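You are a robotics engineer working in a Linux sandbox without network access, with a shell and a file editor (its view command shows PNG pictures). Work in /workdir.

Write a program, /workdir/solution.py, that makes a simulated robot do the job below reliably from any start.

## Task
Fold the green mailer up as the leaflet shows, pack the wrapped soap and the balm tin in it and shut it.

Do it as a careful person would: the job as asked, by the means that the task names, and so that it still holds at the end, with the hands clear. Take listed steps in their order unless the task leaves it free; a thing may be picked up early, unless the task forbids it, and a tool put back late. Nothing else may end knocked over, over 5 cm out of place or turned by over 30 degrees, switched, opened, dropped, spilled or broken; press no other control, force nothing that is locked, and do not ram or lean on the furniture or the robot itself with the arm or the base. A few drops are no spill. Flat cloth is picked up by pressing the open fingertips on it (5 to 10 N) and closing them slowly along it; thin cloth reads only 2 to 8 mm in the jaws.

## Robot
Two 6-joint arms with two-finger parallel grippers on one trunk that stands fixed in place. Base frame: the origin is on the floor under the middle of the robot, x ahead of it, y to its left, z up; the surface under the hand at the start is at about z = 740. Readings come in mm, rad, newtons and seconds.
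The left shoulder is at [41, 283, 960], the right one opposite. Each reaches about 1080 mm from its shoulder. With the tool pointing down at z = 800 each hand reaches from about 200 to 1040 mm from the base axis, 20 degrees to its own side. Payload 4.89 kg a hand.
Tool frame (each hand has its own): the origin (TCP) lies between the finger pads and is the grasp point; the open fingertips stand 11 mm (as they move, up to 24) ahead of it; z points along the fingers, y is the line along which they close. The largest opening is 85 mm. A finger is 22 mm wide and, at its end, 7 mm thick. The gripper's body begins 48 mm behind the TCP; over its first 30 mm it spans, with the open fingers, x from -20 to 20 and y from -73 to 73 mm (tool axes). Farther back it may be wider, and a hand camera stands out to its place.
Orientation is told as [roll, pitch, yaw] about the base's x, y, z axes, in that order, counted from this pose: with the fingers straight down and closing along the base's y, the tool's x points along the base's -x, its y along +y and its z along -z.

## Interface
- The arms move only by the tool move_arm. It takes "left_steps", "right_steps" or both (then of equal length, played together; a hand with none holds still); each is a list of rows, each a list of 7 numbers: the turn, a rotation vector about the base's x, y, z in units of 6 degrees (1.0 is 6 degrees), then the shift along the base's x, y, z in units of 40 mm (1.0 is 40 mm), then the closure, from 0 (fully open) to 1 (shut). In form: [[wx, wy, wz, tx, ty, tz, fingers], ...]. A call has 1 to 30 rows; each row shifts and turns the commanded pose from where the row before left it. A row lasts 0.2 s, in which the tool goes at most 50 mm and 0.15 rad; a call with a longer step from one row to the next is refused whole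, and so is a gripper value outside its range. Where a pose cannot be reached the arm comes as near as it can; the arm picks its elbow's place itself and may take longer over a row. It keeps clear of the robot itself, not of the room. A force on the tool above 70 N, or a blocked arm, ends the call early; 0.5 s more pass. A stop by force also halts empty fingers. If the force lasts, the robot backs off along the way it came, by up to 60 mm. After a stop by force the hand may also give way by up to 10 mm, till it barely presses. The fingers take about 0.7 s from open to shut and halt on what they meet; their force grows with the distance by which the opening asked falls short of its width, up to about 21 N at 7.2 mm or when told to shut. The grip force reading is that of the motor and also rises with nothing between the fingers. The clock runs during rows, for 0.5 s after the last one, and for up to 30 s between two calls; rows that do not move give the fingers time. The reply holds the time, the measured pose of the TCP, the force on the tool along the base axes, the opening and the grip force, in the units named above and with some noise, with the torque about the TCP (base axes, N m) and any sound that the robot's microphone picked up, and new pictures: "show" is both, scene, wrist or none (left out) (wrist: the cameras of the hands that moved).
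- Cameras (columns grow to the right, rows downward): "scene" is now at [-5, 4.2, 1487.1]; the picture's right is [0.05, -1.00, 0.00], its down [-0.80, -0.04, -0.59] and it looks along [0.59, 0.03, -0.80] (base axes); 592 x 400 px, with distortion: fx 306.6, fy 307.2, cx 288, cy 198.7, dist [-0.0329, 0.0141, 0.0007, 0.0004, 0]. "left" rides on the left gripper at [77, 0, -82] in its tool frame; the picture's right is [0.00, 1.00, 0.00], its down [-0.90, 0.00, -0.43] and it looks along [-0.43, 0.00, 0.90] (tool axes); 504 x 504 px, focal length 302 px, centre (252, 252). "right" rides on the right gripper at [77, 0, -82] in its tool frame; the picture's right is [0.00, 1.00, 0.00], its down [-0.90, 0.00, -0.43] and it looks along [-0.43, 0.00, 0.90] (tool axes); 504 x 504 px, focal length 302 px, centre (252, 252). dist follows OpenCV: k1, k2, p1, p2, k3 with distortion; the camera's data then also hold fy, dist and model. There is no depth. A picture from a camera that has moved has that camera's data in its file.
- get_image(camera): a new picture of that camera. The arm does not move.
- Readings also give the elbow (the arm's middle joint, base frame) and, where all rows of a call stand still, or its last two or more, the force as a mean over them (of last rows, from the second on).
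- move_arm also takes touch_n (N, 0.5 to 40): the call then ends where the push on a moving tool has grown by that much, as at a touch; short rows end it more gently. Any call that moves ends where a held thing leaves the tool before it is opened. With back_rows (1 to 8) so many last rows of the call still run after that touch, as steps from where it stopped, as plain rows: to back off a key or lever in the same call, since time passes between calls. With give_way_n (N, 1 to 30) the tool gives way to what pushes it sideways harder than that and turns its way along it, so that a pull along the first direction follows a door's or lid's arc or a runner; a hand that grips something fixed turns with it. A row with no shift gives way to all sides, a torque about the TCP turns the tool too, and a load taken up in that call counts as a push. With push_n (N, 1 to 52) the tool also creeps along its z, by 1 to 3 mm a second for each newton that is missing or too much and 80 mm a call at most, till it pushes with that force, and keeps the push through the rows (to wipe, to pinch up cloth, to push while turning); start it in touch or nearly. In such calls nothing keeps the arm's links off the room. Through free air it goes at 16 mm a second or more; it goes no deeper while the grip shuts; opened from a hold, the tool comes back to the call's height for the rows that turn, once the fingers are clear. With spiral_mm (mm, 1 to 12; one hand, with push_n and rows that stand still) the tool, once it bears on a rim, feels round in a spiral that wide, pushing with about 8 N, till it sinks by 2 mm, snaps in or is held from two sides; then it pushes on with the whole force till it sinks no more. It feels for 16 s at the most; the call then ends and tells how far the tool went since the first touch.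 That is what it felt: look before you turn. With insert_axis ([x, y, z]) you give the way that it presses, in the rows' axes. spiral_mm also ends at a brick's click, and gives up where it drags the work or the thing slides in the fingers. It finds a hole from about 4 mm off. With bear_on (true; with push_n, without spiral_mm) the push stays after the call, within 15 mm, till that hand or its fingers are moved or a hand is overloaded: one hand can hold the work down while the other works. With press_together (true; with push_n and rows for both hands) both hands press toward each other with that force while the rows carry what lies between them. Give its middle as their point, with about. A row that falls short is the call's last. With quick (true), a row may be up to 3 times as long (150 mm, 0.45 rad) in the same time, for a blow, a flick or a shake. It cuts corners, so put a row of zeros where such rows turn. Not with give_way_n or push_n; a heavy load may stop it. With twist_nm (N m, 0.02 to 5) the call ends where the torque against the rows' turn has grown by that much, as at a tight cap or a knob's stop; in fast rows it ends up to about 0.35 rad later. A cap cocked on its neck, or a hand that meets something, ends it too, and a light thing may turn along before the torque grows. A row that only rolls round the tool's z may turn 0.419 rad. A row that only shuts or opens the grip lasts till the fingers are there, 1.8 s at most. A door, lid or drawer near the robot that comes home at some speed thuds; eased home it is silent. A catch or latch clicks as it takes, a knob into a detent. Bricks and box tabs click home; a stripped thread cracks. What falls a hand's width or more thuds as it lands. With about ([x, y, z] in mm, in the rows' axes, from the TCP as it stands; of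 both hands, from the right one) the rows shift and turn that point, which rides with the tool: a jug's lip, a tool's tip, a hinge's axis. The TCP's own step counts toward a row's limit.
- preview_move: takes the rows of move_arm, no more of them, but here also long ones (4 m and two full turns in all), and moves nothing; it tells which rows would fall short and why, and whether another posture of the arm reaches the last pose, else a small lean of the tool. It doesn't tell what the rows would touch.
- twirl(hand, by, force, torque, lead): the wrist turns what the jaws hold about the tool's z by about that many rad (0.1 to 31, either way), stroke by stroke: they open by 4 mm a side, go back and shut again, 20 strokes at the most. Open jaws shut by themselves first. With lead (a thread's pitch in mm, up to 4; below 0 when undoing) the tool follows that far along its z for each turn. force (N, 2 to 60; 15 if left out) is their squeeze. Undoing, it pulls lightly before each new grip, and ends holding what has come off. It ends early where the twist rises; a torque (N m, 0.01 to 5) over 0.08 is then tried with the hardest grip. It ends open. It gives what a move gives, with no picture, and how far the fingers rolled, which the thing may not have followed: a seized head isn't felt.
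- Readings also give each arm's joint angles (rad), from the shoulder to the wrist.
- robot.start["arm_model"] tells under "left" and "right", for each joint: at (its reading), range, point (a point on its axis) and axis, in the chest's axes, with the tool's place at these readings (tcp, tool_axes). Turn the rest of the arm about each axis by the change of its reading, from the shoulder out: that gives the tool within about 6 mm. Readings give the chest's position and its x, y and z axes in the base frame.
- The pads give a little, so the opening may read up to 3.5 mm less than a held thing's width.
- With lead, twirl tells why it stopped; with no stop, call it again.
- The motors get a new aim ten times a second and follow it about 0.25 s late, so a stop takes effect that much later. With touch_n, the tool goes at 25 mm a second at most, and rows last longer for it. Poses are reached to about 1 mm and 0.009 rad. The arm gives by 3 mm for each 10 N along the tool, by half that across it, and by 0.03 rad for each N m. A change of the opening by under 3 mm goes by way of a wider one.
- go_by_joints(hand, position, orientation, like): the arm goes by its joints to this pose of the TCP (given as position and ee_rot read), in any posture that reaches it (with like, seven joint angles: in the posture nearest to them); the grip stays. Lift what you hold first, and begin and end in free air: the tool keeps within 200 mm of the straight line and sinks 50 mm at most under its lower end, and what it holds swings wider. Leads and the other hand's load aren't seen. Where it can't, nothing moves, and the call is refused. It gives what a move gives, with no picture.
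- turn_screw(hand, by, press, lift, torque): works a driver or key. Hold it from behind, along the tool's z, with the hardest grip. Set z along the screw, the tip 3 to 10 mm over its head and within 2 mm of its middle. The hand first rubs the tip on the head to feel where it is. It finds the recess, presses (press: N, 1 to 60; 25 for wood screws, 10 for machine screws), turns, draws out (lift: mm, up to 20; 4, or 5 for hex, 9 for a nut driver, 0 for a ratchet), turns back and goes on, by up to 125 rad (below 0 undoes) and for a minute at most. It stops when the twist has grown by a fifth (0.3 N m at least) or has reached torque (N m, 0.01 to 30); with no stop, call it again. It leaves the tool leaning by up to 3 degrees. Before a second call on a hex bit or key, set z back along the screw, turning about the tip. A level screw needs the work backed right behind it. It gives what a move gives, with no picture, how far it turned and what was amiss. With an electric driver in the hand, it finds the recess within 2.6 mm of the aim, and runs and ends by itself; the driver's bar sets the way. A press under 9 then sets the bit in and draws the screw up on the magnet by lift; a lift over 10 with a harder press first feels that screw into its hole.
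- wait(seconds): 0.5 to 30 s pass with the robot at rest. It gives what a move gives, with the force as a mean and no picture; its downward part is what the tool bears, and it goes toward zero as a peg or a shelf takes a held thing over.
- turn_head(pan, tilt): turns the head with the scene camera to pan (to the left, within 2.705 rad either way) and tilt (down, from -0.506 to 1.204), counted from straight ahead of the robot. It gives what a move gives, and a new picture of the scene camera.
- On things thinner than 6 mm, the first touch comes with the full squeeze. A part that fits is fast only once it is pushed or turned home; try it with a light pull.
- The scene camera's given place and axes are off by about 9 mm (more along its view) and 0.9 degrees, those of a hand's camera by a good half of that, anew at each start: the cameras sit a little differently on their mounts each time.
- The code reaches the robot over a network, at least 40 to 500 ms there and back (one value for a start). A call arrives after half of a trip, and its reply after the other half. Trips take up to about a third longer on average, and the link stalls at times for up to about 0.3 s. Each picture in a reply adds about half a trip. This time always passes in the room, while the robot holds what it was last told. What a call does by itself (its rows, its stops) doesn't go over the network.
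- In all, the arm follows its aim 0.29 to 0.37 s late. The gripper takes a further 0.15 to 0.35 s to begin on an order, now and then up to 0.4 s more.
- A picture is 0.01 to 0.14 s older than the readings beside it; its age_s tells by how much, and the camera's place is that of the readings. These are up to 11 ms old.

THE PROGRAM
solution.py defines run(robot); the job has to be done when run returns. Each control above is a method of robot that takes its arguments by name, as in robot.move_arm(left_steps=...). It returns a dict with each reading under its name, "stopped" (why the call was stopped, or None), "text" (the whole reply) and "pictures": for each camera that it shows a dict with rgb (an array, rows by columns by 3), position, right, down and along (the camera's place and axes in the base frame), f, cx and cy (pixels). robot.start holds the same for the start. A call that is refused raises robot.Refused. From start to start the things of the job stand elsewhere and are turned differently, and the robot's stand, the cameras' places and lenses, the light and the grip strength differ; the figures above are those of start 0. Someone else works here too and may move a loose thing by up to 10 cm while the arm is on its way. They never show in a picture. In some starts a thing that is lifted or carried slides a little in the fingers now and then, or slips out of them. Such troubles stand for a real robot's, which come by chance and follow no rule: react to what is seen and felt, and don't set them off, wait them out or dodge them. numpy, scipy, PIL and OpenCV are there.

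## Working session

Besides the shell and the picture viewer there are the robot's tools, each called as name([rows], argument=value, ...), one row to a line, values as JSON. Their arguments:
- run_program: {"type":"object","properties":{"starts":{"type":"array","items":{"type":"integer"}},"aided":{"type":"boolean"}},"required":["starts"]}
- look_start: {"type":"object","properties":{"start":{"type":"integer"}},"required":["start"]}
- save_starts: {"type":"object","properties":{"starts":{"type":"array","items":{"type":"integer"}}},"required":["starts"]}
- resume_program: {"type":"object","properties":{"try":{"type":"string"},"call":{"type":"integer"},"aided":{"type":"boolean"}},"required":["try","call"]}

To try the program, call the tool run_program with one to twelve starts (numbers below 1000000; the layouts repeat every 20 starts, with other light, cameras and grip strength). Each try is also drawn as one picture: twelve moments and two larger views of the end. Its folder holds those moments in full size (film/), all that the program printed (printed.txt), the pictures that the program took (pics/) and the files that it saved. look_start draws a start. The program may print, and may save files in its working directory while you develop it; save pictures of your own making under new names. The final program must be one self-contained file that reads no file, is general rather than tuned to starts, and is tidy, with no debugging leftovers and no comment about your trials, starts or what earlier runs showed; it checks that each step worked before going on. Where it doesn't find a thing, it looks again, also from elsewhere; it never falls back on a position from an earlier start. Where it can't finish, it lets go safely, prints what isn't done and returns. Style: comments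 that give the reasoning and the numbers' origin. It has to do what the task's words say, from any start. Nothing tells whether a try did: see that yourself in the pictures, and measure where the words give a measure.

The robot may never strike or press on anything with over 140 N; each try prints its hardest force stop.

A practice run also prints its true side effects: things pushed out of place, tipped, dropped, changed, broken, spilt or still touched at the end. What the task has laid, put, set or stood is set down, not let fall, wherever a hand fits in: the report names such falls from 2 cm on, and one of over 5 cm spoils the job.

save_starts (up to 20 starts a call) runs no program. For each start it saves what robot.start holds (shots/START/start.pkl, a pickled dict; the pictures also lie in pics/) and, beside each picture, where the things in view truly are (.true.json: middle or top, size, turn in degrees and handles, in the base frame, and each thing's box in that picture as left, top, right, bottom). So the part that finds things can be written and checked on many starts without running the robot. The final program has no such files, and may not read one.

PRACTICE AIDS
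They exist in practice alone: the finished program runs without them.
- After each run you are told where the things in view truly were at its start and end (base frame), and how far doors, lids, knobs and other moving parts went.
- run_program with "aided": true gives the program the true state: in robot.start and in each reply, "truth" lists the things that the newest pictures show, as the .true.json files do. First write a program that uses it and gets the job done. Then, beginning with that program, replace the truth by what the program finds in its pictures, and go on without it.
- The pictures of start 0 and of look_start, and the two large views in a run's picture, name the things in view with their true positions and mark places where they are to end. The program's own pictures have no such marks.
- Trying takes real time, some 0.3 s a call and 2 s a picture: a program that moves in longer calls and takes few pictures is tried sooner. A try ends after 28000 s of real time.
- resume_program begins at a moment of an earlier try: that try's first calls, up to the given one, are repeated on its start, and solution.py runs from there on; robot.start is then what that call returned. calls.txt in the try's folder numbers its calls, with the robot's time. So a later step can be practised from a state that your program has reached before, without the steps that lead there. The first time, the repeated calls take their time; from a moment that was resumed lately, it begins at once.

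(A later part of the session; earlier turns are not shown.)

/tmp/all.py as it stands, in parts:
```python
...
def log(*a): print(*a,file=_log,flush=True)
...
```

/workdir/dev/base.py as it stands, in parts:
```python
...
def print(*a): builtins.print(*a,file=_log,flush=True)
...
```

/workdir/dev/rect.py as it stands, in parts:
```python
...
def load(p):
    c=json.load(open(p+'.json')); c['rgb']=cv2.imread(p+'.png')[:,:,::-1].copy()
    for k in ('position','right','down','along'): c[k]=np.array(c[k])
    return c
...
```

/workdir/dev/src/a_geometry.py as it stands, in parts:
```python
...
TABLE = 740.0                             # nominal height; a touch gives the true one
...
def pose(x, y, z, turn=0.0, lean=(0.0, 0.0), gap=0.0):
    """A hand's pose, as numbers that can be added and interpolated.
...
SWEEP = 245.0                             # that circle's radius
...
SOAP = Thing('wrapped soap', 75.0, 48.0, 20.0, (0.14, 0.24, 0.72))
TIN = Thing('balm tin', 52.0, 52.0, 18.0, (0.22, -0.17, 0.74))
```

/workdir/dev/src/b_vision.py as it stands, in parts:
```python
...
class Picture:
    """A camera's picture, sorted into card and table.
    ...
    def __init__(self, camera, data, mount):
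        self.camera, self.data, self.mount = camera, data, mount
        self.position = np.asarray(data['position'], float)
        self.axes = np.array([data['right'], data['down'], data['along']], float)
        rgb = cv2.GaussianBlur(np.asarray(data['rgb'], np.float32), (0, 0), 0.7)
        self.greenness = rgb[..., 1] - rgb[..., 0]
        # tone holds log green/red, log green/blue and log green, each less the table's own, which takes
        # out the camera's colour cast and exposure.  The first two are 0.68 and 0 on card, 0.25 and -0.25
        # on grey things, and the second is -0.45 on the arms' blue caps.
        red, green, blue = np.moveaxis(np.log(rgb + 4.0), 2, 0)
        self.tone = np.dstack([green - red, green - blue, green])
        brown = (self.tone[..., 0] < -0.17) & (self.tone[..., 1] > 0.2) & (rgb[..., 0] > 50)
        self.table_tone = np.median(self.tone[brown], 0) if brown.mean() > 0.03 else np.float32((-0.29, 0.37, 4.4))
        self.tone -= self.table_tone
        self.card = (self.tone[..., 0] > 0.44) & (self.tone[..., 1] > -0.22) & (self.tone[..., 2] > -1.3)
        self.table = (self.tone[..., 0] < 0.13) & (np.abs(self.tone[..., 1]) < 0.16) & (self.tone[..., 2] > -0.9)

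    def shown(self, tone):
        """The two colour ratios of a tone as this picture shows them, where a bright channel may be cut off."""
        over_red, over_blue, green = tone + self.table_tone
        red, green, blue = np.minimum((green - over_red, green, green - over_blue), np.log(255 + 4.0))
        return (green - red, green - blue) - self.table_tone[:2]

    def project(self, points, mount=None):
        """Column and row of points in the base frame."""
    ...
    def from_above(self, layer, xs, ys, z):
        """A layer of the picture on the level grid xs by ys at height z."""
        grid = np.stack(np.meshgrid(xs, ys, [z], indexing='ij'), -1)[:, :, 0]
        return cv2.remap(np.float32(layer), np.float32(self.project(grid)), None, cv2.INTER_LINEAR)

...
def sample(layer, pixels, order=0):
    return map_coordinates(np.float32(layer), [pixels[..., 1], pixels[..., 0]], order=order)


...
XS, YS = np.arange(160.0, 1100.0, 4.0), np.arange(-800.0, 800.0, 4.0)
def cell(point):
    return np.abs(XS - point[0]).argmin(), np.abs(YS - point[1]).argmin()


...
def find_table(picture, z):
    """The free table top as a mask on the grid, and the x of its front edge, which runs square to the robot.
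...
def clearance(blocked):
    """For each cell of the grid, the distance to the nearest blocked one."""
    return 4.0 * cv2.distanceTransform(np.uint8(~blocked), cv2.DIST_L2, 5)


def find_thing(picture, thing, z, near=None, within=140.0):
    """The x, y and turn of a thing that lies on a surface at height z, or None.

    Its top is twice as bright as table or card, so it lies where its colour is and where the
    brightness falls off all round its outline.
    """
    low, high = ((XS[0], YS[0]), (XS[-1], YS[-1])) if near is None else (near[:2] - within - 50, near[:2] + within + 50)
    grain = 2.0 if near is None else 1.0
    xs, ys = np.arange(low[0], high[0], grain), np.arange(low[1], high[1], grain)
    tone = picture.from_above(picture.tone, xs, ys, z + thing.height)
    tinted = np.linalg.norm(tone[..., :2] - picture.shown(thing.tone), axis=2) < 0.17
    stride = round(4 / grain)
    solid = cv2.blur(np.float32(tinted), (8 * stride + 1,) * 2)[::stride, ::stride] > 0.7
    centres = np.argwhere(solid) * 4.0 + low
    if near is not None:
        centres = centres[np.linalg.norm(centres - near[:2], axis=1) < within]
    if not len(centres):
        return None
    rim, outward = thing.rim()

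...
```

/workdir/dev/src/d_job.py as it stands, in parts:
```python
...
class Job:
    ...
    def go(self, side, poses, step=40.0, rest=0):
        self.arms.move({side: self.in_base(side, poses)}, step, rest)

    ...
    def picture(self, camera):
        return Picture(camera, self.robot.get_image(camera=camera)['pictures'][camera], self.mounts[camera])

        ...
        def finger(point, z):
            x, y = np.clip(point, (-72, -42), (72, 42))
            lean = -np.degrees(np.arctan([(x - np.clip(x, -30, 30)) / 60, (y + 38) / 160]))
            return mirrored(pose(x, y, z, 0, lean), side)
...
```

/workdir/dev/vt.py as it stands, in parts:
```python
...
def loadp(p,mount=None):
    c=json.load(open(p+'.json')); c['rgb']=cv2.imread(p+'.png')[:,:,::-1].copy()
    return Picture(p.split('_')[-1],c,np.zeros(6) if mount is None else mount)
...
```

```bash
cd /workdir && sed -n 381,700p dev/src/d_job.py; cat dev/vcheck.py; cat dev/vt.py; cat /tmp/wp.py
```

```text
    def leave_floor(self, side):
        self.go(side, [self.at(side) + pose(25, -12, 90), pose(185, -20, 110, 90, (10, 0))])

    def hold_wall(self, side):
        """Pinch a finished side wall near its front and bear down a little, which also keeps the box from turning."""
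        def astride(y, z, gap):
            return pose(88.2, y, z, 0, (0, -32), gap)
        if self.at(side)[2] < 30:                            # still astride it from locking
            self.go(side, [astride(15, 15, 14), astride(-25, 42, 20)], 8)
        else:
            self.go(side, [astride(-60, 95, 30)], rest=1)
            self.go(side, [astride(-25, 42, 30)], 15)
        self.go(side, [astride(-25, 42, 0)], rest=2)
        self.go(side, [astride(-25, 36, 0)], 3)
        if not 3 < self.arms.opening(side) < 11:
            raise Failed('the side wall is not between the jaws')

    def leave_wall(self, side):
        here = raised(self.at(side), 1)
        self.go(side, [here, with_gap(here, 24)], 6, rest=2)
        self.go(side, [with_gap(here, 24) + pose(0, -30, 85 - here[2])], 20)

    # ------------------------------------------------------------ leaflet 2: front and back wall

    def lift_edge(self, side, crease, outward, width, turn, angle):
        """Bend a flat panel up far enough for a finger to get under it.

        No finger fits under card that lies on the table.  So the side of the pad is pushed 3.5 mm
        into the panel's free edge, at table level, and takes it up by friction round the crease.
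        """
        crease, outward = np.array(crease, float), np.array(outward, float)

        def at(reach, z):
            return pose(*(crease + outward * (reach + 11.0)), z + 0.4, turn, -2.0 * outward)
        self.go(side, [at(width + 7, z) for z in (55, 25, 12, 6)])
        self.go(side, [at(width + 6, 0), at(width + 3, -1.5), at(width - 3.5, -1.5)], 2.2, rest=1)
        self.go(side, [at((width - 3.5) * cos(a), (width - 2) * sin(a) - 1.0) for a in range(5, angle + 1, 10)], 14)
        self.go(side, [at(*ray(width + 8, angle - 6)), at(width + 8, width + 8)])

    def loosen_ends(self):
        """Lift the front wall and the tuck flap off the table, with the holder in line with the push.

        The left hand takes the front wall: the right arm, folded so tightly, would judder on the table.
        """
        touch = touching((0, 25, CARD / 2), (0, 0, 1), 90, (25, 0))
        for side, view, name, edge in ((LEFT, FRONT_VIEW, 'front', ((20, -56), (0, -1), 63, 0, 55)),
                                       (RIGHT, FLAP_VIEW, 'flap', ((20, 229.5), (0, 1), 59, 0, 65))):
            self.look(side, view + pose(70, 0, 40))
            self.go(-side, [touch + pose(40, 0, 90)])
            self.press(-side, touch)
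            self.look(side, view)
            self.attempt(lambda: self.lift_edge(side, *edge), side, view, {name: 24}, 15)
            self.go(-side, [touch + pose(40, 0, 90)])
        self.press(LEFT, touching((140, 0, CARD / 2), (0, 0, 1), 90, (30, 0)))
        self.look(RIGHT, FLAP_VIEW)

    def pull_up_back(self):
        """Stand the tuck flap up with one finger, pinch it and swing lid and back wall up as one."""
        def jaws(far_finger, gap, lean=0.0):
            return pose(-20, *(far_finger - ray(gap / 2, -lean)), 90, (0, lean), gap)

        def on_flap(wall, lid=6):
            flap = max(88, wall * 0.75 + 52)
            return jaws((56, 0.75) + ray(64.2, wall) + ray(109.3, wall + lid) + ray(35, flap), 0, min(0, 90 - flap))
        self.go(RIGHT, [jaws((290, 55), 50)], rest=1)
        scoop = [(289, 13), *((229.5, -20) + ray(59, a) for a in (35, 48, 60, 70)), (234.5, 36)]
        self.go(RIGHT, [jaws(point, 50) for point in scoop], 10)
        self.go(RIGHT, [on_flap(0, 0)], 5, rest=3)
        self.go(RIGHT, [on_flap(a) for a in np.linspace(0, 108, 10)], 30, rest=5)
        self.go(RIGHT, [on_flap(a) for a in (96, 84, 72, 60)], 30)       # to where it will spring back
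        self.go(RIGHT, [with_gap(on_flap(60), 50)], rest=2)
        self.go(RIGHT, [raised(with_gap(on_flap(60), 50), 45), pose(-20, 210, 235, 90)])

    def crease_back(self):
        """Push the raised lid forward from behind, slide down to the back wall and press that to 160 degrees."""
        self.go(RIGHT, [pose(-20, 230, 125, 90)])
        self.go(RIGHT, [pose(-20, 150, 135, 90, (0, 5)),
                        *(on_back(-20, *at) for at in ((90, 150), (105, 150), (120, 145), (130, 110), (136, 55)))], 25)
        self.go(RIGHT, [on_back(-20, 162, 52)], 4, rest=15)
        self.go(RIGHT, [pose(-20, 40, 62, 90, (0, 15)), pose(20, 120, 70, 90, (10, 15)),
                        pose(220, 190, 90, 90, (10, 0))], 30)

    def fold_back(self):
        if self.folds.get('back', 0) < 35:
            self.go(RIGHT, [FLAP_VIEW])
            self.pull_up_back()
        else:
            self.go(RIGHT, [pose(220, 230, 125, 90)])
        self.crease_back()

    def fold_front(self):
        """Get the fingertips under the lifted front wall and push it over to 160 degrees."""
        lean = (0, -30)

        def on_wall(a):
            return touching((-32, -56 - 50 * cos(a), 0.75 + 50 * sin(a)), (0, -sin(a), -cos(a)), 0, lean)
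        self.go(RIGHT, [pose(170, -130, 80, 30), pose(0, -140, 40, 0, (0, -10)), pose(-32, -136, 9, 0, lean)])
        self.go(RIGHT, [pose(-32, y, z, 0, lean) for y, z in ((-118, 9), (-92, 32), (-66, 42))]
                + [on_wall(a) for a in (115, 135, 162)], 12, rest=15)
        self.go(RIGHT, [on_wall(115), pose(-32, -75, 50, 0, lean), pose(40, -110, 90, 0, (0, -20))], 30)

    def raise_long_walls(self):
        self.loosen_ends()
        # Pressed that far, a wall bends its ears back a little on the side panels.
        self.folds.update({f'{hand} back ear': -20 for hand in HANDS.values()})
        self.attempt(self.fold_back, RIGHT, SIDE_VIEW, {'back': 90}, 75)
        self.folds.update({f'{hand} front ear': -11 for hand in HANDS.values()})
        self.attempt(self.fold_front, RIGHT, FRONT_VIEW, {'front': 87}, 75)

    # ------------------------------------------------------------ leaflet 3: the ears

    def fold_ears(self, side):
        """Sweep each ear in at its foot, where the push hardly tips its wall, and hold it at 168 degrees."""
        for end in (1, -1):
            def on_ear(a, lean, z=12):
                point = (88.4 + 38 * cos(a), end * (56 - 38 * sin(a)), z)
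                return touching(point, (sin(a), end * cos(a), 0), 0, lean)
            inside = (25, -20 if end > 0 else 0)             # at the back, lean away from the lid
            self.go(side, [pose(185, end * 60, 60, 0, (45, 0)), pose(170, end * 90, 40, 0, (45, 0)),
                           pose(128, end * 92, 20, 0, (45, 0))])
            self.go(side, [on_ear(0, (45, 0), 18), on_ear(30, (45, 0), 15), on_ear(60, (45, -10)),
                           on_ear(90, (40, -20)), *(on_ear(a, inside) for a in (115, 140, 168))], 15, rest=12)
            self.go(side, [*(on_ear(a, inside) for a in (140, 115, 85)), pose(170, end * 15, 30, 0, (45, -5))], 30)

    def turn_in_ears(self):
        self.hold_floor(RIGHT)
        self.go(LEFT, [raised(self.at(LEFT), 20), pose(200, 0, 80, 90, (20, 0))])
        for side in (LEFT, RIGHT):
            self.look(side, SIDE_VIEW)
            ears = {f'{HANDS[side]} {end} ear': 90 for end in ('back', 'front')}
            self.attempt(lambda: self.fold_ears(side), side, SIDE_VIEW, ears, 70)
            if side == LEFT:
                self.leave_floor(RIGHT)
                self.hold_floor(LEFT)
        self.right_long_walls()

    def right_long_walls(self):
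        """Work on the ears leaves both long walls leaning out, which lifts the ears into the ridges' way."""
        behind = pose(40, 120, 150, 90, (0, 10))
        self.go(RIGHT, [pose(200, 130, 140, 90), behind])
        self.go(RIGHT, [on_back(40, 89.5, 150)], 12, rest=3)
        self.go(RIGHT, [behind, pose(200, 130, 140, 90)])
        before = pose(50, -95, 45, 0, (0, -20))
        self.go(RIGHT, [pose(190, -95, 100, 30), before])
        self.go(RIGHT, [touching((50, -52.5, 45), (0, -1, 0), 0, (0, -20))], 10, rest=3)
        self.go(RIGHT, [before, pose(170, -90, 90)])
        self.folds.update(front=88, back=88)

    # ------------------------------------------------------------ leaflet 4 and 5: the side walls

    def raise_outer_wall(self, side):
        """From under the lifted inner wall, push the side upright; it springs back to about 40 degrees."""
        def on_inner(outer, inner, lean):
            x, z = (90.7, 0.75) + ray(69, outer) + ray(36, outer + inner)
            normal_x, normal_z = ray(1, outer + inner - 90)
            return touching((x, 0, z), (normal_x, 0, normal_z), 0, (lean, -outer / 12))
        self.go(side, [pose(245, 0, 60, 30, (25, 0)), pose(245, 0, 35, 0, (35, 0)), pose(232, 0, 7, 0, (45, 0))])
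        self.go(side, [pose(205, 0, 12, 0, (45, 0)), on_inner(0, 52, 45), on_inner(15, 55, 45), on_inner(30, 55, 45),
                       on_inner(45, 55, 40), on_inner(60, 58, 35), on_inner(72, 62, 30), on_inner(82, 68, 25)],
                12, rest=5)
        self.go(side, [on_inner(60, 45, 35), pose(185, 0, 75, 0, (40, -5))], 30)

    def roll_in(self, side):
        """With the jaws astride the side, one finger stands the outer wall up and the other curls the inner one in."""
        def astride(inner, outer, y=0, lean=-13):
            span = np.subtract(inner, outer)
            x, z = np.add(inner, outer) / 2
            return pose(x, y, z, 0, (np.degrees(np.arctan2(span[1], -span[0])), lean), np.hypot(*span))
        self.go(side, [astride((190, 94), (230, 58))])
        self.go(side, [astride((135, 94), (175, 58)), astride((95, 99), (135, 60)), astride((70, 97), (108, 56)),
                       astride((55, 88), (92.5, 54))], 10)
        self.go(side, [astride((52, 70), (92.5, 54)), astride((58, 50), (92.5, 46), 5, -22)], 6)
        self.go(side, [astride((70, 37), (92.5, 37), 10, -32), astride((82.5, 28), (92.5, 28), 15, -32)], 3)

    def lock(self, side):
        """Press the ridge flat with the palm till both tabs click, which takes 25 to 40 N.

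        A full pinch brings the tabs over their slots, but only while the ridge bears little; and the
        load reaches the ridge only once the pinch on the 6.5 mm wall is eased.  So the two alternate.
        Leaning 32 degrees keeps the fingertips off the floor.
        """
        def astride(z, gap):
            return pose(88.2, 15, z, 0, (0, -32), gap)
        self.arms.clicks = 0
        self.go(side, [astride(8, 6)], 3, rest=2)
        for newtons, gap in 3 * ((5, 0), (30, 0), (42, 6), (46, 0), (44, 6), (5, 6)):
            deeper = (newtons - self.arms.force(side)[2]) / 3.0      # the arm gives 1 mm for about 3 N
            with suppress(Stopped):                                  # the ridge may drop with a jolt
                self.go(side, [astride(self.arms.aim[side][2] - self.table - deeper, gap)], 3, rest=4)
            if self.arms.clicks >= 2:
                self.folds.update({f'{HANDS[side]} {part}': 90 for part in ('outer wall', 'ridge', 'inner wall')})
                return
        raise Failed(f'the tabs of the {HANDS[side]} wall did not click')

    def close_sides(self):
        for side in (RIGHT, LEFT):
            self.look(side, SIDE_VIEW)
            self.attempt(lambda: self.lift_edge(side, (159.7, 0), (1, 0), 62, 90, 65),
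                         side, SIDE_VIEW, {HANDS[side] + ' inner wall': 24}, 15)
            self.raise_outer_wall(side)
            self.roll_in(side)
            self.lock(side)
            if side == RIGHT:
                self.hold_wall(RIGHT)
                self.leave_floor(LEFT)
        for side in (LEFT, RIGHT):
            self.leave_wall(side)
            self.look(side, BOX_VIEW)
            self.go(side, [BESIDE_BOX])

    # ------------------------------------------------------------ leaflet 6 and 7: the lid

    def fold_wing(self, side):
        """Sweep a wing round from behind, low on the lid, and hold it at 170 degrees; it then stays at 95."""
        upright = 56 + 112 * cos(self.folds['back'])

        def on_wing(a, lean, reach=42):
            hinge = upright + np.interp(a, (0, 30, 90, 150), (0, -10, -4, 6))      # the lid gives to the push
            return touching((82.5 + reach * cos(a), hinge - reach * sin(a), 112), (sin(a), cos(a), 0), 0, lean)
        self.go(side, [pose(170, -10, 140, 0, (10, -5)), pose(180, 20, 130, 0, (55, 0)),
                       pose(175, 100, 115, 0, (55, 0)), pose(126, 100, 112, 0, (55, 0))])
        self.go(side, [on_wing(0, (55, 5)), on_wing(30, (55, 0)), on_wing(60, (50, -15)), on_wing(90, (42, -30)),
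                       on_wing(115, (30, -42)), on_wing(140, (20, -50)), on_wing(170, (12, -52))], 12, rest=12)
        self.go(side, [on_wing(140, (20, -50), 50), pose(65, -15, 118, 0, (8, -38))], 25)

    def fold_wings(self):
        self.look(RIGHT, BOX_VIEW)
        self.hold_wall(LEFT)
        for side in (RIGHT, LEFT):
            self.look(side, BOX_VIEW)
            self.attempt(lambda: self.fold_wing(side), side, BOX_VIEW, {HANDS[side] + ' wing': 95}, 83)
            if side == RIGHT:
                self.hold_wall(RIGHT)
                self.leave_wall(LEFT)

    def tuck_lid(self):
        """The near fingertip sticks to the flap and steers it inside the front wall; the far one presses the lid down."""
        hinge, gap = np.array([55.0, 65.0]), 50.0

        def jaws(near_finger, lean):
            return pose(20, *(near_finger + ray(gap / 2, -lean)), 90, (0, lean), gap)

        def on_flap(lid, flap, lean):
            edge = 7.0 if lid + flap + lean < 90 else 0.0    # the tip rolls from its outer edge to its inner
            point = hinge + ray(109.3, 90 + lid) + ray(41 + edge, 90 + lid + flap) + ray(CARD / 2, lid + flap)
            return jaws(point + ray(edge, -lean), lean)

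        def on_lid(lid, lean):
            return jaws(hinge + ray(62, 90 + lid) + ray(CARD / 2, lid) - ray(gap, -lean), lean)
        way = [on_flap(*a) for a in ((0, 45, 12), (15, 62, 10), (28, 85, 0), (40, 105, -18), (50, 113, -33),
                                     (62, 113, -26))]
        self.go(RIGHT, [pose(150, -20, 200, 45, (20, -15)), pose(120, 70, 235, 90, (10, 5), gap),
                        way[0] + pose(0, 50, 0)])
        self.go(RIGHT, way, 8)
        self.go(RIGHT, [on_lid(70, -14), on_lid(80, 0), on_lid(91, 8)], 4, rest=20)
        self.go(RIGHT, [raised(on_lid(91, 8), 60), pose(110, -40, 190, 45, (0, -20), gap)], 20)

    def shut(self):
        # The holder presses on the left wall's outer edge, where the wing passes it by.
        touch = pose(98, -18, 68.5, 90, (13, -32))
        self.go(LEFT, [touch + pose(25, -40, 40), touch + pose(8, 0, 20)])
        self.press(LEFT, touch, 9)
        self.leave_wall(RIGHT)
        self.look(RIGHT, BOX_VIEW)
        self.folds['flap'] = 88                              # it will be hidden; a lid that is not tucked springs up
        self.attempt(self.tuck_lid, RIGHT, BOX_VIEW, {'lid': 90}, 80)
        self.go(LEFT, [self.at(LEFT) + pose(3, 0, 12), touch + pose(40, -20, 60)], 10)
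        self.withdraw(LEFT)
        # The lid's edge may have come to rest on the holder's fingertip, so press it level with the walls.
        self.look(RIGHT, BOX_VIEW)
        level = touching((0, -30, 64), (0, 0, 1), 0, (0, -10))
        self.go(RIGHT, [raised(level, 20)], 20)
        self.go(RIGHT, [level], 3, rest=5)
        self.go(RIGHT, [raised(level, 30)], 10)
        self.look(RIGHT, BOX_VIEW, {'lid': 90})
        if self.folds['lid'] < 80:
            raise Failed('the lid sprang open again')
        self.withdraw(RIGHT)

    def give_up(self):
        """Set down what is still held, let go of the card and take the hands away."""
        for side in HANDS:
            with suppress(Failed, self.robot.Refused):
                if side in self.carried and self.holds(side, self.carried[side]):
                    self.arms.touch(side, [raised(self.arms.aim[side], self.table - self.arms.aim[side][2])], 4.0)
                self.back_out(side)
                self.withdraw(side)


def run(robot):
    job = Job(robot)
    steps = [('find the mailer', job.calibrate), ('lay it ready', job.arrange),
             ('raise the front and back wall', job.raise_long_walls), ('turn in the ears', job.turn_in_ears),
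             ('fold and lock the side walls', job.close_sides), ('pack the tin and the soap', job.fill),
             ('fold the wings', job.fold_wings), ('shut the lid', job.shut)]
    for done, (_, step) in enumerate(steps):
        try:
            step()
        except (Failed, robot.Refused) as why:
            print(f'Stopped, as {why}.  Not done: ' + ', '.join(name for name, _ in steps[done:]) + '.')
            return job.give_up()
    print('The mailer is folded, packed and shut.')
"""finders on saved starts: vcheck.py first last [gain]"""
exec(open('/workdir/dev/vt.py').read())
gain=float(sys.argv[3]) if len(sys.argv)>3 else 1; G=[]; n=0
for s in sorted(map(int,os.listdir('shots'))):
    if not int(sys.argv[1])<=s<=int(sys.argv[2]): continue
    for c in ('scene','left','right'):
        p=f'shots/{s}/pics/000_{c}'; P=loadp(p); P=Picture(c,{**P.data,'rgb':np.uint8(np.clip(P.data['rgb']*gain,0,255))},P.mount); G.append(P.table_tone)
        T={t['name']:t for t in json.load(open(p+'.true.json'))['things']}
        for th in (SOAP,TIN):
            if th.name not in T: continue
            t=np.array(T[th.name]['centre']); q=P.project(t); m=25 if c=='scene' else 60
            if not(m<q[0]<P.card.shape[1]-m and m<q[1]<P.card.shape[0]-m): continue
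            f=find_thing(P,th,740.,None if c=='scene' else t); n+=1
            if f is None or np.linalg.norm(f[:2]-t[:2])>45: print('miss',s,c,th.name,f,q)
        if c=='scene':
            b=find_blank(P,740.); t=T['green mailer']
            if b is None or abs(wrapped(b.yaw-t['yaw']))>4: print('blank',s,b and b.yaw)
G=np.array(G); np.set_printoptions(precision=2); print(n,'things; table tone',G.min(0),G.max(0))
import sys,os,json,pickle,time
os.chdir('/workdir')
exec(open('dev/src/a_geometry.py').read()+open('dev/src/b_vision.py').read())
np.set_printoptions(precision=1,suppress=True,linewidth=200)
def loadp(p,mount=None):
    c=json.load(open(p+'.json')); c['rgb']=cv2.imread(p+'.png')[:,:,::-1].copy()
    return Picture(p.split('_')[-1],c,np.zeros(6) if mount is None else mount)
def things(s): return {t['name']:t for t in json.load(open(f'shots/{s}/pics/000_scene.true.json'))['things']}
def overlay(p,frame,folds,flip=True):
    im=np.clip(255*(p.data['rgb']/255.)**0.7,0,255).astype(np.uint8)[:,:,::-1].copy(); pl=placed(frame,folds)
    for n,(a,t) in pl.items(): cv2.polylines(im,[np.int32(p.project(PANELS[n].corners@a.T+t)*8)],True,(255,200,200),1,cv2.LINE_AA,3)
    for q in match_edges(p,pl,3)[1]: cv2.circle(im,tuple(np.int32(q+.5)),1,(0,0,255),-1)
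    return im[::-1,::-1].copy() if flip and p.camera!='scene' else im
def loadfits(run):
    D=pickle.load(open(f'runs/{run}/dump.pkl','rb'))
    for f in D['fits']: f['P']=lambda f=f:[Picture(c,{**d,'rgb':cv2.imdecode(d['rgb'],1)},m.copy()) for c,d,m in f['pics']]
    return D['fits']
exec(open('/workdir/dev/vt.py').read())
for s in range(20):
    p=loadp(f'shots/{s}/pics/000_scene'); T=things(s)
    top,edge=find_table(p,740.)
    x=max(edge+160,520); room=clearance(~top&(XS[:,None]>x))
    y=max(np.arange(-130.,-250,-10),key=lambda y:min(room[cell((x+55,y))],SWEEP+30))
    L=[t for n,t in T.items() if 'leaf' in n]
    m=T['green mailer']
    print(s,'edge',edge,'goal',x,y,'mailer',np.round(m['centre'][:2]),round(m['yaw']),'leaf',[(np.round(l['centre'][:2]),round(l['yaw']),l['size']) for l in L], [n for n in T if 'mailer' not in n and 'leaf' not in n and n not in ('wrapped soap','balm tin')])
```

```bash
cd /workdir && cat > /tmp/tt.py <<'EOF'
exec(open('/workdir/dev/vt.py').read())
np.set_printoptions(precision=2)
def new(P):
    raw=P.tone+P.table_tone
    m=P.from_above(raw,np.arange(420.,900.,4.),np.arange(-550.,550.,4.),TABLE).reshape(-1,3)
    b=m[(m[:,0]<-0.17)&(m[:,1]>0.2)&(m[:,2]-m[:,0]>np.log(54))]
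    return np.median(b,0),len(b)
D=[]
for s in sorted(map(int,os.listdir('shots'))):
    for c in ('scene','left','right'):
        P=loadp(f'shots/{s}/pics/000_{c}'); t,n=new(P); D.append((*t,n))
        if np.abs(t-P.table_tone)[:2].max()>0.03 or abs(t[2]-P.table_tone[2])>0.2: print(s,c,P.table_tone,t,n)
D=np.array(D); print(D.min(0),D.max(0),D.std(0),D.mean(0))
print(np.sort(D[:,0])[-8:],np.sort(D[:,1])[:8])
EOF
python3 /tmp/tt.py
```

```text
11 left [-0.3   0.34  4.28] [-0.31  0.37  4.22] 10910
17 right [-0.31  0.39  4.38] [-0.32  0.42  4.27] 11254
206 left [-0.24  0.31  4.45] [-0.26  0.35  4.38] 9417
207 right [-0.27  0.32  4.21] [-0.28  0.36  4.1 ] 11612
209 scene [-0.23  0.31  4.36] [-0.4   0.43  4.26] 24299
211 left [-0.28  0.32  4.4 ] [-0.3   0.36  4.32] 10791
225 left [-0.35  0.33  4.48] [-0.37  0.36  4.44] 8723
235 left [-0.29  0.37  4.33] [-0.31  0.4   4.27] 7174
237 left [-0.28  0.36  4.22] [-0.3   0.4   4.13] 8566
[  -0.4     0.25    4.   4633.  ] [   -0.19     0.46     4.74 24859.  ] [   0.04    0.04    0.13 6022.83] [   -0.28     0.36     4.36 14059.52]
[-0.22 -0.22 -0.21 -0.21 -0.21 -0.2  -0.2  -0.19] [0.25 0.26 0.27 0.28 0.28 0.29 0.29 0.29]
```

```bash
cd /workdir && python3 - <<'EOF'
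p='dev/src/b_vision.py'
s=open(p).read()
old=s[s.index("        brown = (self.tone[..., 0] < -0.17)"):s.index("        self.tone -= self.table_tone")]
new='''        # The table's tone is taken only where the table stands: in warm light, floor and walls look brown too.
        top = self.from_above(self.tone, np.arange(380.0, 900.0, 4.0), np.arange(-550.0, 550.0, 4.0), TABLE)
        over_red, over_blue, green = np.moveaxis(top, 2, 0)
        brown = top[(over_red < -0.1) & (over_blue - over_red > 0.35) & (green > 3.7)]
        self.table_tone = np.median(brown, 0) if len(brown) > 200 else np.float32((-0.28, 0.36, 4.36))
'''
open(p,'w').write(s.replace(old,new))
EOF
grep -n "brown" dev/src/b_vision.py
(python3 dev/vcheck.py 0 300 1 > /tmp/v1 2>&1 & python3 dev/vcheck.py 0 300 1.35 > /tmp/v2 2>&1 & python3 dev/vcheck.py 0 300 0.6 > /tmp/v3 2>&1 & wait); tail -n 12 /tmp/v1 /tmp/v2 /tmp/v3; ls runs | grep 029 | head -3; ls runs/029_start20 runs/029_start20/pics | head -20
```

```text
20:        # The table's tone is taken only where the table stands: in warm light, floor and walls look brown too.
23:        brown = top[(over_red < -0.1) & (over_blue - over_red > 0.35) & (green > 3.7)]
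24:        self.table_tone = np.median(brown, 0) if len(brown) > 200 else np.float32((-0.28, 0.36, 4.36))
66:    """The outlines' points on the faces toward the eye (cut edges are brown), and their directions."""
==> /tmp/v1 <==
223 things; table tone [-0.4   0.24  4.  ] [-0.18  0.45  4.74]

==> /tmp/v2 <==
miss 213 right balm tin None [152.8 169.4]
miss 220 right balm tin None [188.8 164. ]
223 things; table tone [-0.41  0.25  4.28] [-0.19  0.46  5.03]

==> /tmp/v3 <==
223 things; table tone [-0.39  0.24  3.73] [-0.18  0.43  4.36]
029_start20
029_start21
029_start27
runs/029_start20:
calls.txt
dump.pkl
film
film.png
log.txt
pics
printed.txt
solution.py

runs/029_start20/pics:
000_left.json
000_left.png
000_right.json
000_right.png
000_scene.json
000_scene.png
002_scene.json
002_scene.png
003_scene.json
```

```bash
cd /workdir && cat > /tmp/t2.py <<'EOF'
exec(open('/workdir/dev/vt.py').read())
np.set_printoptions(precision=2)
R={SOAP.name:[],TIN.name:[]}
for gain in (1,1.35):
  for s in sorted(map(int,os.listdir('shots'))):
    for c in ('scene','left','right'):
        p=f'shots/{s}/pics/000_{c}'; P=loadp(p); P=Picture(c,{**P.data,'rgb':np.uint8(np.clip(P.data['rgb']*gain,0,255))},P.mount)
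        T={t['name']:t for t in json.load(open(p+'.true.json'))['things']}
        for th in (SOAP,TIN):
            if th.name not in T: continue
            t=np.array(T[th.name]['centre']); t[2]=740+th.height; q=P.project(t); m=25 if c=='scene' else 60
            if not(m<q[0]<P.card.shape[1]-m and m<q[1]<P.card.shape[0]-m): continue
            f=find_thing(loadp(p),th,740.,t)
            if f is None: continue
            tone=P.from_above(P.tone,np.arange(-14,15.)+f[0],np.arange(-14,15.)+f[1],t[2]).reshape(-1,3)
            d=np.linalg.norm(tone[:,:2]-P.shown(th.tone),axis=1)
            R[th.name].append(np.percentile(d,70))
            if np.percentile(d,70)>0.11:
                rgb=np.median(P.from_above(P.data['rgb'],np.arange(-14,15.)+f[0],np.arange(-14,15.)+f[1],t[2]).reshape(-1,3),0)
                print(gain,s,c,th.name,'d70 %.2f'%np.percentile(d,70),np.median(tone,0),P.shown(th.tone),rgb,P.table_tone)
EOF
python3 /tmp/t2.py
```

```text
1.35 1 scene wrapped soap d70 0.13 [0.27 0.19 0.68] [0.3  0.24] [255.   249.79 139.76] [-0.31  0.39  4.82]
1.35 1 scene balm tin d70 0.11 [ 0.28 -0.25  0.68] [ 0.31 -0.18] [253.45 248.06 210.78] [-0.31  0.39  4.82]
1.35 2 scene wrapped soap d70 0.14 [0.23 0.27 0.59] [0.29 0.18] [255.   239.23 123.42] [-0.29  0.37  4.9 ]
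1.35 2 scene balm tin d70 0.13 [ 0.25 -0.15  0.58] [ 0.29 -0.25] [249.59 237.42 188.83] [-0.29  0.37  4.9 ]
1.35 13 scene balm tin d70 0.14 [ 0.24 -0.28  0.76] [ 0.22 -0.17] [246.33 244.37 218.86] [-0.25  0.4   4.72]
1.35 18 scene wrapped soap d70 0.14 [0.26 0.13 0.7 ] [0.27 0.23] [255.   255.   156.76] [-0.27  0.35  4.85]
1.35 18 left wrapped soap d70 0.12 [0.31 0.07 0.62] [0.31 0.14] [255.   255.   165.42] [-0.31  0.38  4.93]
1.35 46 scene wrapped soap d70 0.11 [0.3  0.18 0.74] [0.27 0.24] [255.   252.81 136.06] [-0.32  0.44  4.79]
1.35 86 right balm tin d70 0.13 [ 0.28 -0.33  0.68] [ 0.28 -0.21] [255.   255.   250.12] [-0.28  0.36  4.85]
1.35 106 left wrapped soap d70 0.15 [0.27 0.11 0.72] [0.26 0.24] [255.   255.   156.15] [-0.27  0.36  4.82]
1.35 203 scene wrapped soap d70 0.11 [0.22 0.18 0.73] [0.2  0.24] [255.   250.03 149.09] [-0.25  0.33  4.79]
1.35 206 scene wrapped soap d70 0.12 [0.21 0.24 0.78] [0.14 0.24] [254.16 233.77 125.75] [-0.3   0.39  4.66]
1.35 213 scene balm tin d70 0.15 [ 0.29 -0.28  0.74] [ 0.26 -0.17] [253.17 249.86 217.93] [-0.31  0.42  4.77]
1.35 213 right balm tin d70 0.19 [ 0.31 -0.35  0.74] [ 0.31 -0.17] [255.   255.   236.97] [-0.32  0.42  4.8 ]
1.35 216 scene wrapped soap d70 0.13 [0.24 0.25 0.84] [0.14 0.24] [253.77 232.66 123.05] [-0.32  0.4   4.61]
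1.35 220 scene balm tin d70 0.12 [ 0.32 -0.25  0.75] [ 0.3  -0.17] [255.   252.09 202.38] [-0.34  0.45  4.78]
1.35 220 right balm tin d70 0.18 [ 0.3  -0.36  0.69] [ 0.3 -0.2] [255.   255.   237.69] [-0.3   0.43  4.84]
1.35 228 scene wrapped soap d70 0.12 [0.25 0.21 0.77] [0.19 0.24] [254.82 243.9  131.29] [-0.31  0.41  4.72]
1.35 228 right balm tin d70 0.11 [ 0.32 -0.33  0.65] [ 0.32 -0.26] [255.   255.   244.73] [-0.32  0.39  4.9 ]
1.35 230 scene wrapped soap d70 0.11 [0.24 0.18 0.72] [0.24 0.24] [255.   252.38 151.2 ] [-0.26  0.33  4.81]
1.35 230 right balm tin d70 0.12 [ 0.27 -0.28  0.73] [ 0.27 -0.18] [255.   255.   254.01] [-0.27  0.3   4.82]
1.35 235 scene balm tin d70 0.16 [ 0.29 -0.29  0.72] [ 0.3  -0.17] [255.   252.59 226.12] [-0.31  0.39  4.81]
1.35 235 right balm tin d70 0.13 [ 0.35 -0.27  0.78] [ 0.28 -0.17] [255.   255.   216.13] [-0.36  0.43  4.75]
```

```bash
cd /workdir && python3 - <<'EOF'
p='dev/src/b_vision.py'
s=open(p).read()
old="    tinted = np.linalg.norm(tone[..., :2] - picture.shown(thing.tone), axis=2) < 0.17\n"
new='''    tints = [picture.shown(np.add(thing.tone, (0, 0, brighter))) for brighter in (0.0, 0.2)]     # the light is uneven
    tinted = np.any([np.linalg.norm(tone[..., :2] - tint, axis=2) < 0.17 for tint in tints], 0)
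'''
assert old in s
open(p,'w').write(s.replace(old,new))
EOF
(for g in 1 1.35 0.6 1.6; do python3 dev/vcheck.py 0 300 $g > /tmp/v$g 2>&1 & done; wait); tail -n 12 /tmp/v1 /tmp/v1.35 /tmp/v0.6 /tmp/v1.6
cat > /tmp/wp.py <<'EOF'
exec(open('/workdir/dev/vt.py').read())
R={}
for s in sorted(map(int,os.listdir('shots'))):
    p=loadp(f'shots/{s}/pics/000_scene')
    top,edge=find_table(p,740.)
    x=max(edge+160,520); room=clearance(~top&(XS[:,None]>x))
    y=max(np.arange(-130.,-250,-10),key=lambda y:min(room[cell((x+55,y))],SWEEP+30))
    R.setdefault(s%20,[]).append((s,int(edge),int(y)))
for k in R: print(k,R[k])
EOF
python3 /tmp/wp.py
```

```text
==> /tmp/v1 <==
223 things; table tone [-0.4   0.24  4.  ] [-0.18  0.45  4.74]

==> /tmp/v1.35 <==
223 things; table tone [-0.41  0.25  4.28] [-0.19  0.46  5.03]

==> /tmp/v0.6 <==
223 things; table tone [-0.39  0.24  3.73] [-0.18  0.43  4.36]

==> /tmp/v1.6 <==
223 things; table tone [-0.41  0.25  4.44] [-0.19  0.47  5.19]
0 [(0, 348, -130), (200, 356, -130), (220, 348, -130)]
1 [(1, 304, -180), (201, 304, -190), (221, 312, -160)]
2 [(2, 392, -130), (202, 384, -130), (222, 396, -130)]
3 [(3, 400, -130), (203, 388, -130), (223, 408, -130)]
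4 [(4, 252, -130), (204, 260, -130), (224, 248, -130)]
5 [(5, 336, -130), (205, 336, -130), (225, 332, -130)]
6 [(6, 296, -130), (26, 304, -130), (46, 288, -130), (66, 300, -130), (86, 292, -150), (106, 296, -130), (206, 292, -140), (226, 300, -130)]
7 [(7, 336, -130), (207, 348, -130), (227, 332, -130)]
8 [(8, 392, -130), (208, 392, -130), (228, 388, -130)]
9 [(9, 388, -130), (209, 384, -130), (229, 392, -130)]
10 [(10, 280, -130), (210, 284, -130), (230, 312, -130)]
11 [(11, 300, -130), (211, 296, -130), (231, 320, -130)]
12 [(12, 448, -130), (212, 444, -130), (232, 428, -130)]
13 [(13, 256, -130), (213, 260, -130), (233, 252, -130)]
14 [(14, 344, -130), (214, 348, -130), (234, 352, -130)]
15 [(15, 332, -130), (215, 344, -130), (235, 368, -130)]
16 [(16, 344, -130), (216, 328, -130), (236, 352, -130)]
17 [(17, 340, -130), (217, 340, -130), (237, 328, -130)]
18 [(18, 308, -160), (218, 312, -130), (238, 304, -150)]
19 [(19, 264, -130), (219, 252, -130), (239, 252, -130)]
```

```bash
cd /workdir && cat > /tmp/t3.py <<'EOF'
# old vs new table tone on the pictures taken during run 029
exec(open('/workdir/dev/vt.py').read())
import glob
np.set_printoptions(precision=2)
D=[];N=[]
for f in sorted(glob.glob('runs/029_start*/pics/*.png')):
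    P=loadp(f[:-4]); raw=P.tone+P.table_tone
    brown=(raw[...,0]<-0.17)&(raw[...,1]>0.2)&(P.data['rgb'][...,0]>50)
    old=np.median(raw[brown],0) if brown.mean()>0.03 else np.float32((-0.29,0.37,4.4))
    d=P.table_tone-old; D.append(d)
    if np.abs(d[:2]).max()>0.05 or abs(d[2])>0.3 or np.allclose(P.table_tone,(-0.28,0.36,4.36)): N.append((f,old,P.table_tone))
D=np.array(D); print(len(D),D.mean(0),D.std(0),D.min(0),D.max(0)); print(len(N))
for n in N[:15]: print(*n)
EOF
python3 /tmp/t3.py
```

```text
1064 [-0.    0.01  0.01] [0.01 0.01 0.06] [-0.1  -0.03 -0.18] [0.02 0.07 0.24]
9
runs/029_start31/pics/098_scene.png [-0.26  0.35  4.39] [-0.36  0.42  4.28]
runs/029_start31/pics/106_scene.png [-0.26  0.35  4.39] [-0.36  0.42  4.28]
runs/029_start33/pics/086_left.png [-0.3   0.32  4.36] [-0.32  0.39  4.19]
runs/029_start33/pics/094_left.png [-0.3   0.33  4.35] [-0.32  0.38  4.17]
runs/029_start33/pics/292_left.png [-0.29  0.32  4.25] [-0.31  0.37  4.15]
runs/029_start33/pics/294_left.png [-0.29  0.32  4.18] [-0.32  0.38  4.08]
runs/029_start37/pics/105_scene.png [-0.27  0.35  4.26] [-0.35  0.42  4.19]
runs/029_start37/pics/113_scene.png [-0.28  0.36  4.26] [-0.35  0.41  4.18]
runs/029_start66/pics/106_left.png [-0.27  0.35  4.45] [-0.29  0.4   4.33]
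```

```bash
cd /workdir && cat dev/src/[a-d]_*.py > /tmp/final.py && awk 'length>120{print FILENAME": "FNR": "length": "$0}' dev/src/*.py; python3 -m pyflakes /tmp/final.py 2>&1 | head; python3 -m pycodestyle --max-line-length=120 /tmp/final.py 2>&1 | head -20; wc /tmp/final.py; cat dev/build.sh; cat dev/dbg.py | head -80
```

```text
dev/src/a_geometry.py: 82: 122:     """Of a hand's two turns along a heading, the one that has its camera toward the robot or away from the other hand."""
dev/src/b_vision.py: 259: 121:             inside, outside = (sample(tone[..., 2].T, (centres[:, None] + (rim + s * outward) @ axes.T - low) / grain, 1)
dev/src/d_job.py: 339: 121:         self.go(side, [finger(start, 110) + pose(0, -55, 0), finger(start, 70) + pose(0, -22, 0), finger(start, 28)], 25)
dev/src/d_job.py: 618: 122:         """The near fingertip sticks to the flap and steers it inside the front wall; the far one presses the lid down."""
python3.13: No module named pyflakes
python3.13: No module named pycodestyle
 1261  8219 65049 /tmp/final.py
cd /workdir; cat dev/src/[a-d]_*.py dev/dbg.py - > solution.py; python3 -m py_compile solution.py; date
# ---- debugging aids (never in the final program)
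import sys, pickle, time, traceback
np.set_printoptions(suppress=True, precision=1, linewidth=200)
SHORT={'front wall':'F','back wall':'B','lid':'L','tuck flap':'T','left front ear':'lfe','right front ear':'rfe','left back ear':'lbe','right back ear':'rbe',
 'left outer wall':'lo','left wall top':'lt','left inner wall':'li','right outer wall':'ro','right wall top':'rt','right inner wall':'ri','left lid wing':'lw','right lid wing':'rw'}
MINE={{'front wall':'front','back wall':'back','tuck flap':'flap'}.get(k,k.replace('wall top','ridge').replace('lid wing','wing')):v for k,v in SHORT.items()}
_log=open('log.txt','w')
def log(*a): print(*a,file=_log,flush=True)
def truth(r): return {SHORT.get(t['name'][13:],t['name']):t for t in r.get('truth') or []}
ii=lambda v,f='%.0f':','.join(f%x for x in v).replace('-0,','0,')
FIX=False
class Counted:
    """Logs each call with the step that made it, and keeps the job's state at each call for resuming."""
    def __init__(s,robot): s.r=robot; s.n=0; s.seen={}; s.job=None; s.T={}; s.states={}; s.fits=[]; s.said={}
    def __getattr__(s,k):
        if k.startswith('__') or k=='r': raise AttributeError(k)
        v=getattr(s.r,k)
        if k not in ('move_arm','wait','get_image','turn_head','go_by_joints'): return v
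        def call(**kw):
            r=v(**kw); s.n+=1; job=s.job; T=s.T=truth(r)
            if k in ('move_arm','wait'):
                fr=[f for f in traceback.extract_stack() if hasattr(Job,f.name) and f.name not in ('go','run')]
                A=job.arms; A.reply=r; f=job.box or Frame(0,0,0,0); m=T.get('green mailer')
                ch={k:T[k]['now'] for k in SHORT.values() if k in T and abs(T[k]['now']-s.seen.get(k,0))>1.5}; s.seen.update(ch)
                o=f"#{s.n} t{r['clock']:.0f} {fr[-1].name if fr else ''}: "+' '.join(f"{HANDS[h][0].upper()}f[{ii(A.force(h)@f.axes)}]" for h in HANDS if np.linalg.norm(A.force(h))>1.7)
                if m and job.box:
                    e=np.r_[f.from_base(m['centre'])-(0,0,1),wrapped(m['yaw']-f.yaw),m['tilt']]
                    if np.abs(e).max()>1.5: o+=f" box[{ii(e)}]"
                o+=' '+' '.join(f'{k}={v:.0f}' for k,v in ch.items())
                for h in HANDS:
                    e=A.measured(h,A.aim[h][6])-A.aim[h]; e[6]=A.opening(h)-A.aim[h][6]
                    if HANDS[h]+'_steps' in kw and ((np.linalg.norm(A.force(h))<2 and np.abs(e[:6]).max()>5) or abs(e[6])>2.5): o+=f' AIM{HANDS[h][0]}[{ii(e)}]'
                    elif k=='wait' and np.abs(e[:3]).max()>1: o+=f' lag{HANDS[h][0]}[{ii(e[:3],"%.1f")}]'
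                if type(s.r).__name__=='Mock':
                    M=s.r; o+='  | '+' '.join(f'{k}:{v:.0f}' for k,v in M.touch.items() if '_' in k or 'soap' in k or 'tin' in k)+' '+' '.join(f'!{k}:{v:.0f}' for k,v in sorted(M.near.items(),key=lambda x:x[1])[:3]); M.touch={}; M.near={}
                log(o)
                for l in r['text'].split('\n'):
                    if not l.startswith(('left_','right_','left j','right j','chest','head','clock','taken')) and l.strip() and 'stops so far' not in l: log('  !!',l[:130].replace('; the commanded pose is now the measured one',''))
            s.states[s.n]=dict(aim={h:a.tolist() for h,a in job.arms.aim.items()},table=float(job.table),box=job.box and [*job.box.origin.tolist(),float(job.box.yaw)],
                folds={k:float(v) for k,v in job.folds.items()},mounts={k:v.tolist() for k,v in job.mounts.items()},places={t.name:p.tolist() for t,p in job.places.items()})
            return r
        return call
_fit=fit
def fit(pictures,frame,folds,calibrate=False):
    t=time.process_time(); box,out,n=_fit(pictures,frame,folds,calibrate); c=DBG; T=c.T; m=T.get('green mailer')
    o=f'  FIT{len(c.fits)} n={n} moved[{ii(frame.from_base(box.origin)[:2],"%.1f")};{wrapped(box.yaw-frame.yaw):.1f}]'
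    if m: e=np.r_[box.from_base(m['centre'])[:2],wrapped(m['yaw']-box.yaw)]; o+=f' err[{ii(e,"%.1f")}]'
    o+=' '+' '.join(f"{MINE[k]}={v:.0f}"+(f"({T[MINE[k]]['now']:.0f})" if MINE[k] in T and abs(T[MINE[k]]['now']-v)>3 else '') for k,v in out.items() if abs(v-c.said.get(k,-99))>6 or (MINE[k] in T and abs(T[MINE[k]]['now']-v)>8))
    c.said.update({k:v for k,v in out.items() if abs(v-c.said.get(k,-99))>6})
    if calibrate: o+=f' table {box.origin[2]:.1f} '+' '.join(f'{k}[{ii(v,"%.1f")}]' for k,v in c.job.mounts.items())
    log(o,f'{time.process_time()-t:.1f}s')
    c.fits.append(dict(call=c.n,pics=[(p.camera,{**p.data,'rgb':cv2.imencode('.png',p.data['rgb'])[1]},p.mount.copy()) for p in pictures],frame=[*frame.origin,frame.yaw],folds=dict(folds),truth=T,calibrate=calibrate,out=([*box.origin,box.yaw],out,n)))
    if FIX and m and len(pictures)>1 and not calibrate:
        if np.abs(e).max()>2.5: log('  FIXED pose'); box=Frame(*m['centre'][:2],box.origin[2],m['yaw'])
        out={k:T[MINE[k]]['now'] if MINE[k] in T else v for k,v in out.items()}; n=max(n,100)
    return box,out,n
_find_thing=find_thing
def find_thing(picture,thing,z,near=None,*a):
    r=_find_thing(picture,thing,z,near,*a); t=DBG.T.get(thing.name)
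    log(f'  {thing.name} by {picture.camera}: {r}'+(f" true {t['centre']} {t['yaw']} tilt {t['tilt']}" if t else ''))
    return r
def make(robot,state=None):
    global DBG
    DBG=Counted(robot); job=DBG.job=Job(DBG)
    if state:
        DBG.n=state['n']; job.arms.aim={h:np.array(a) for h,a in state['aim'].items()}; job.table=state['table']; job.box=state['box'] and Frame(*state['box']); job.folds=state['folds']
        job.mounts={k:np.array(v) for k,v in state['mounts'].items()}; job.places={t:np.array(state['places'][t.name]) for t in (SOAP,TIN) if t.name in state['places']}
    return job
def guarded(robot,work,state=None):
    job=make(robot,state)
    try: work(job); log('DONE')
    except Exception: log(traceback.format_exc()[-600:])
    pickle.dump(dict(states=DBG.states,fits=DBG.fits),open('dump.pkl','wb'))



_run=run
def whole(robot):
    global DBG, Job
    DBG=Counted(robot); init=Job.__init__
```

```bash
cd /workdir && python3 - <<'EOF'
def rep(p,old,new):
    s=open(p).read(); assert s.count(old)==1,(p,old); open(p,'w').write(s.replace(old,new))
rep('dev/src/a_geometry.py','''"""Of a hand's two turns along a heading, the one that has its camera toward the robot or away from the other hand."""''',
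 '''"""Of a hand's two turns along a heading, the one with its camera toward the robot or away from the other hand."""''')
rep('dev/src/b_vision.py','''            inside, outside = (sample(tone[..., 2].T, (centres[:, None] + (rim + s * outward) @ axes.T - low) / grain, 1)
                               for s in (-band, band))
''','''            rings = (centres[:, None] + (rim + s * outward) @ axes.T for s in (-band, band))
            inside, outside = (sample(tone[..., 2].T, (ring - low) / grain, 1) for ring in rings)
''')
rep('dev/src/d_job.py','''        self.go(side, [finger(start, 110) + pose(0, -55, 0), finger(start, 70) + pose(0, -22, 0), finger(start, 28)], 25)
''','''        self.go(side, [finger(start, z) + pose(0, y, 0) for y, z in ((-55, 110), (-22, 70), (0, 28))], 25)
''')
rep('dev/src/d_job.py','''"""The near fingertip sticks to the flap and steers it inside the front wall; the far one presses the lid down."""''',
 '''"""The near fingertip steers the flap inside the front wall; the far one then presses the lid down."""''')
EOF
cat dev/src/[a-d]_*.py > solution.py && python3 -m py_compile solution.py && awk 'length>120' solution.py; cp -r dev/src dev/src_030
```

```text
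(no output)
```

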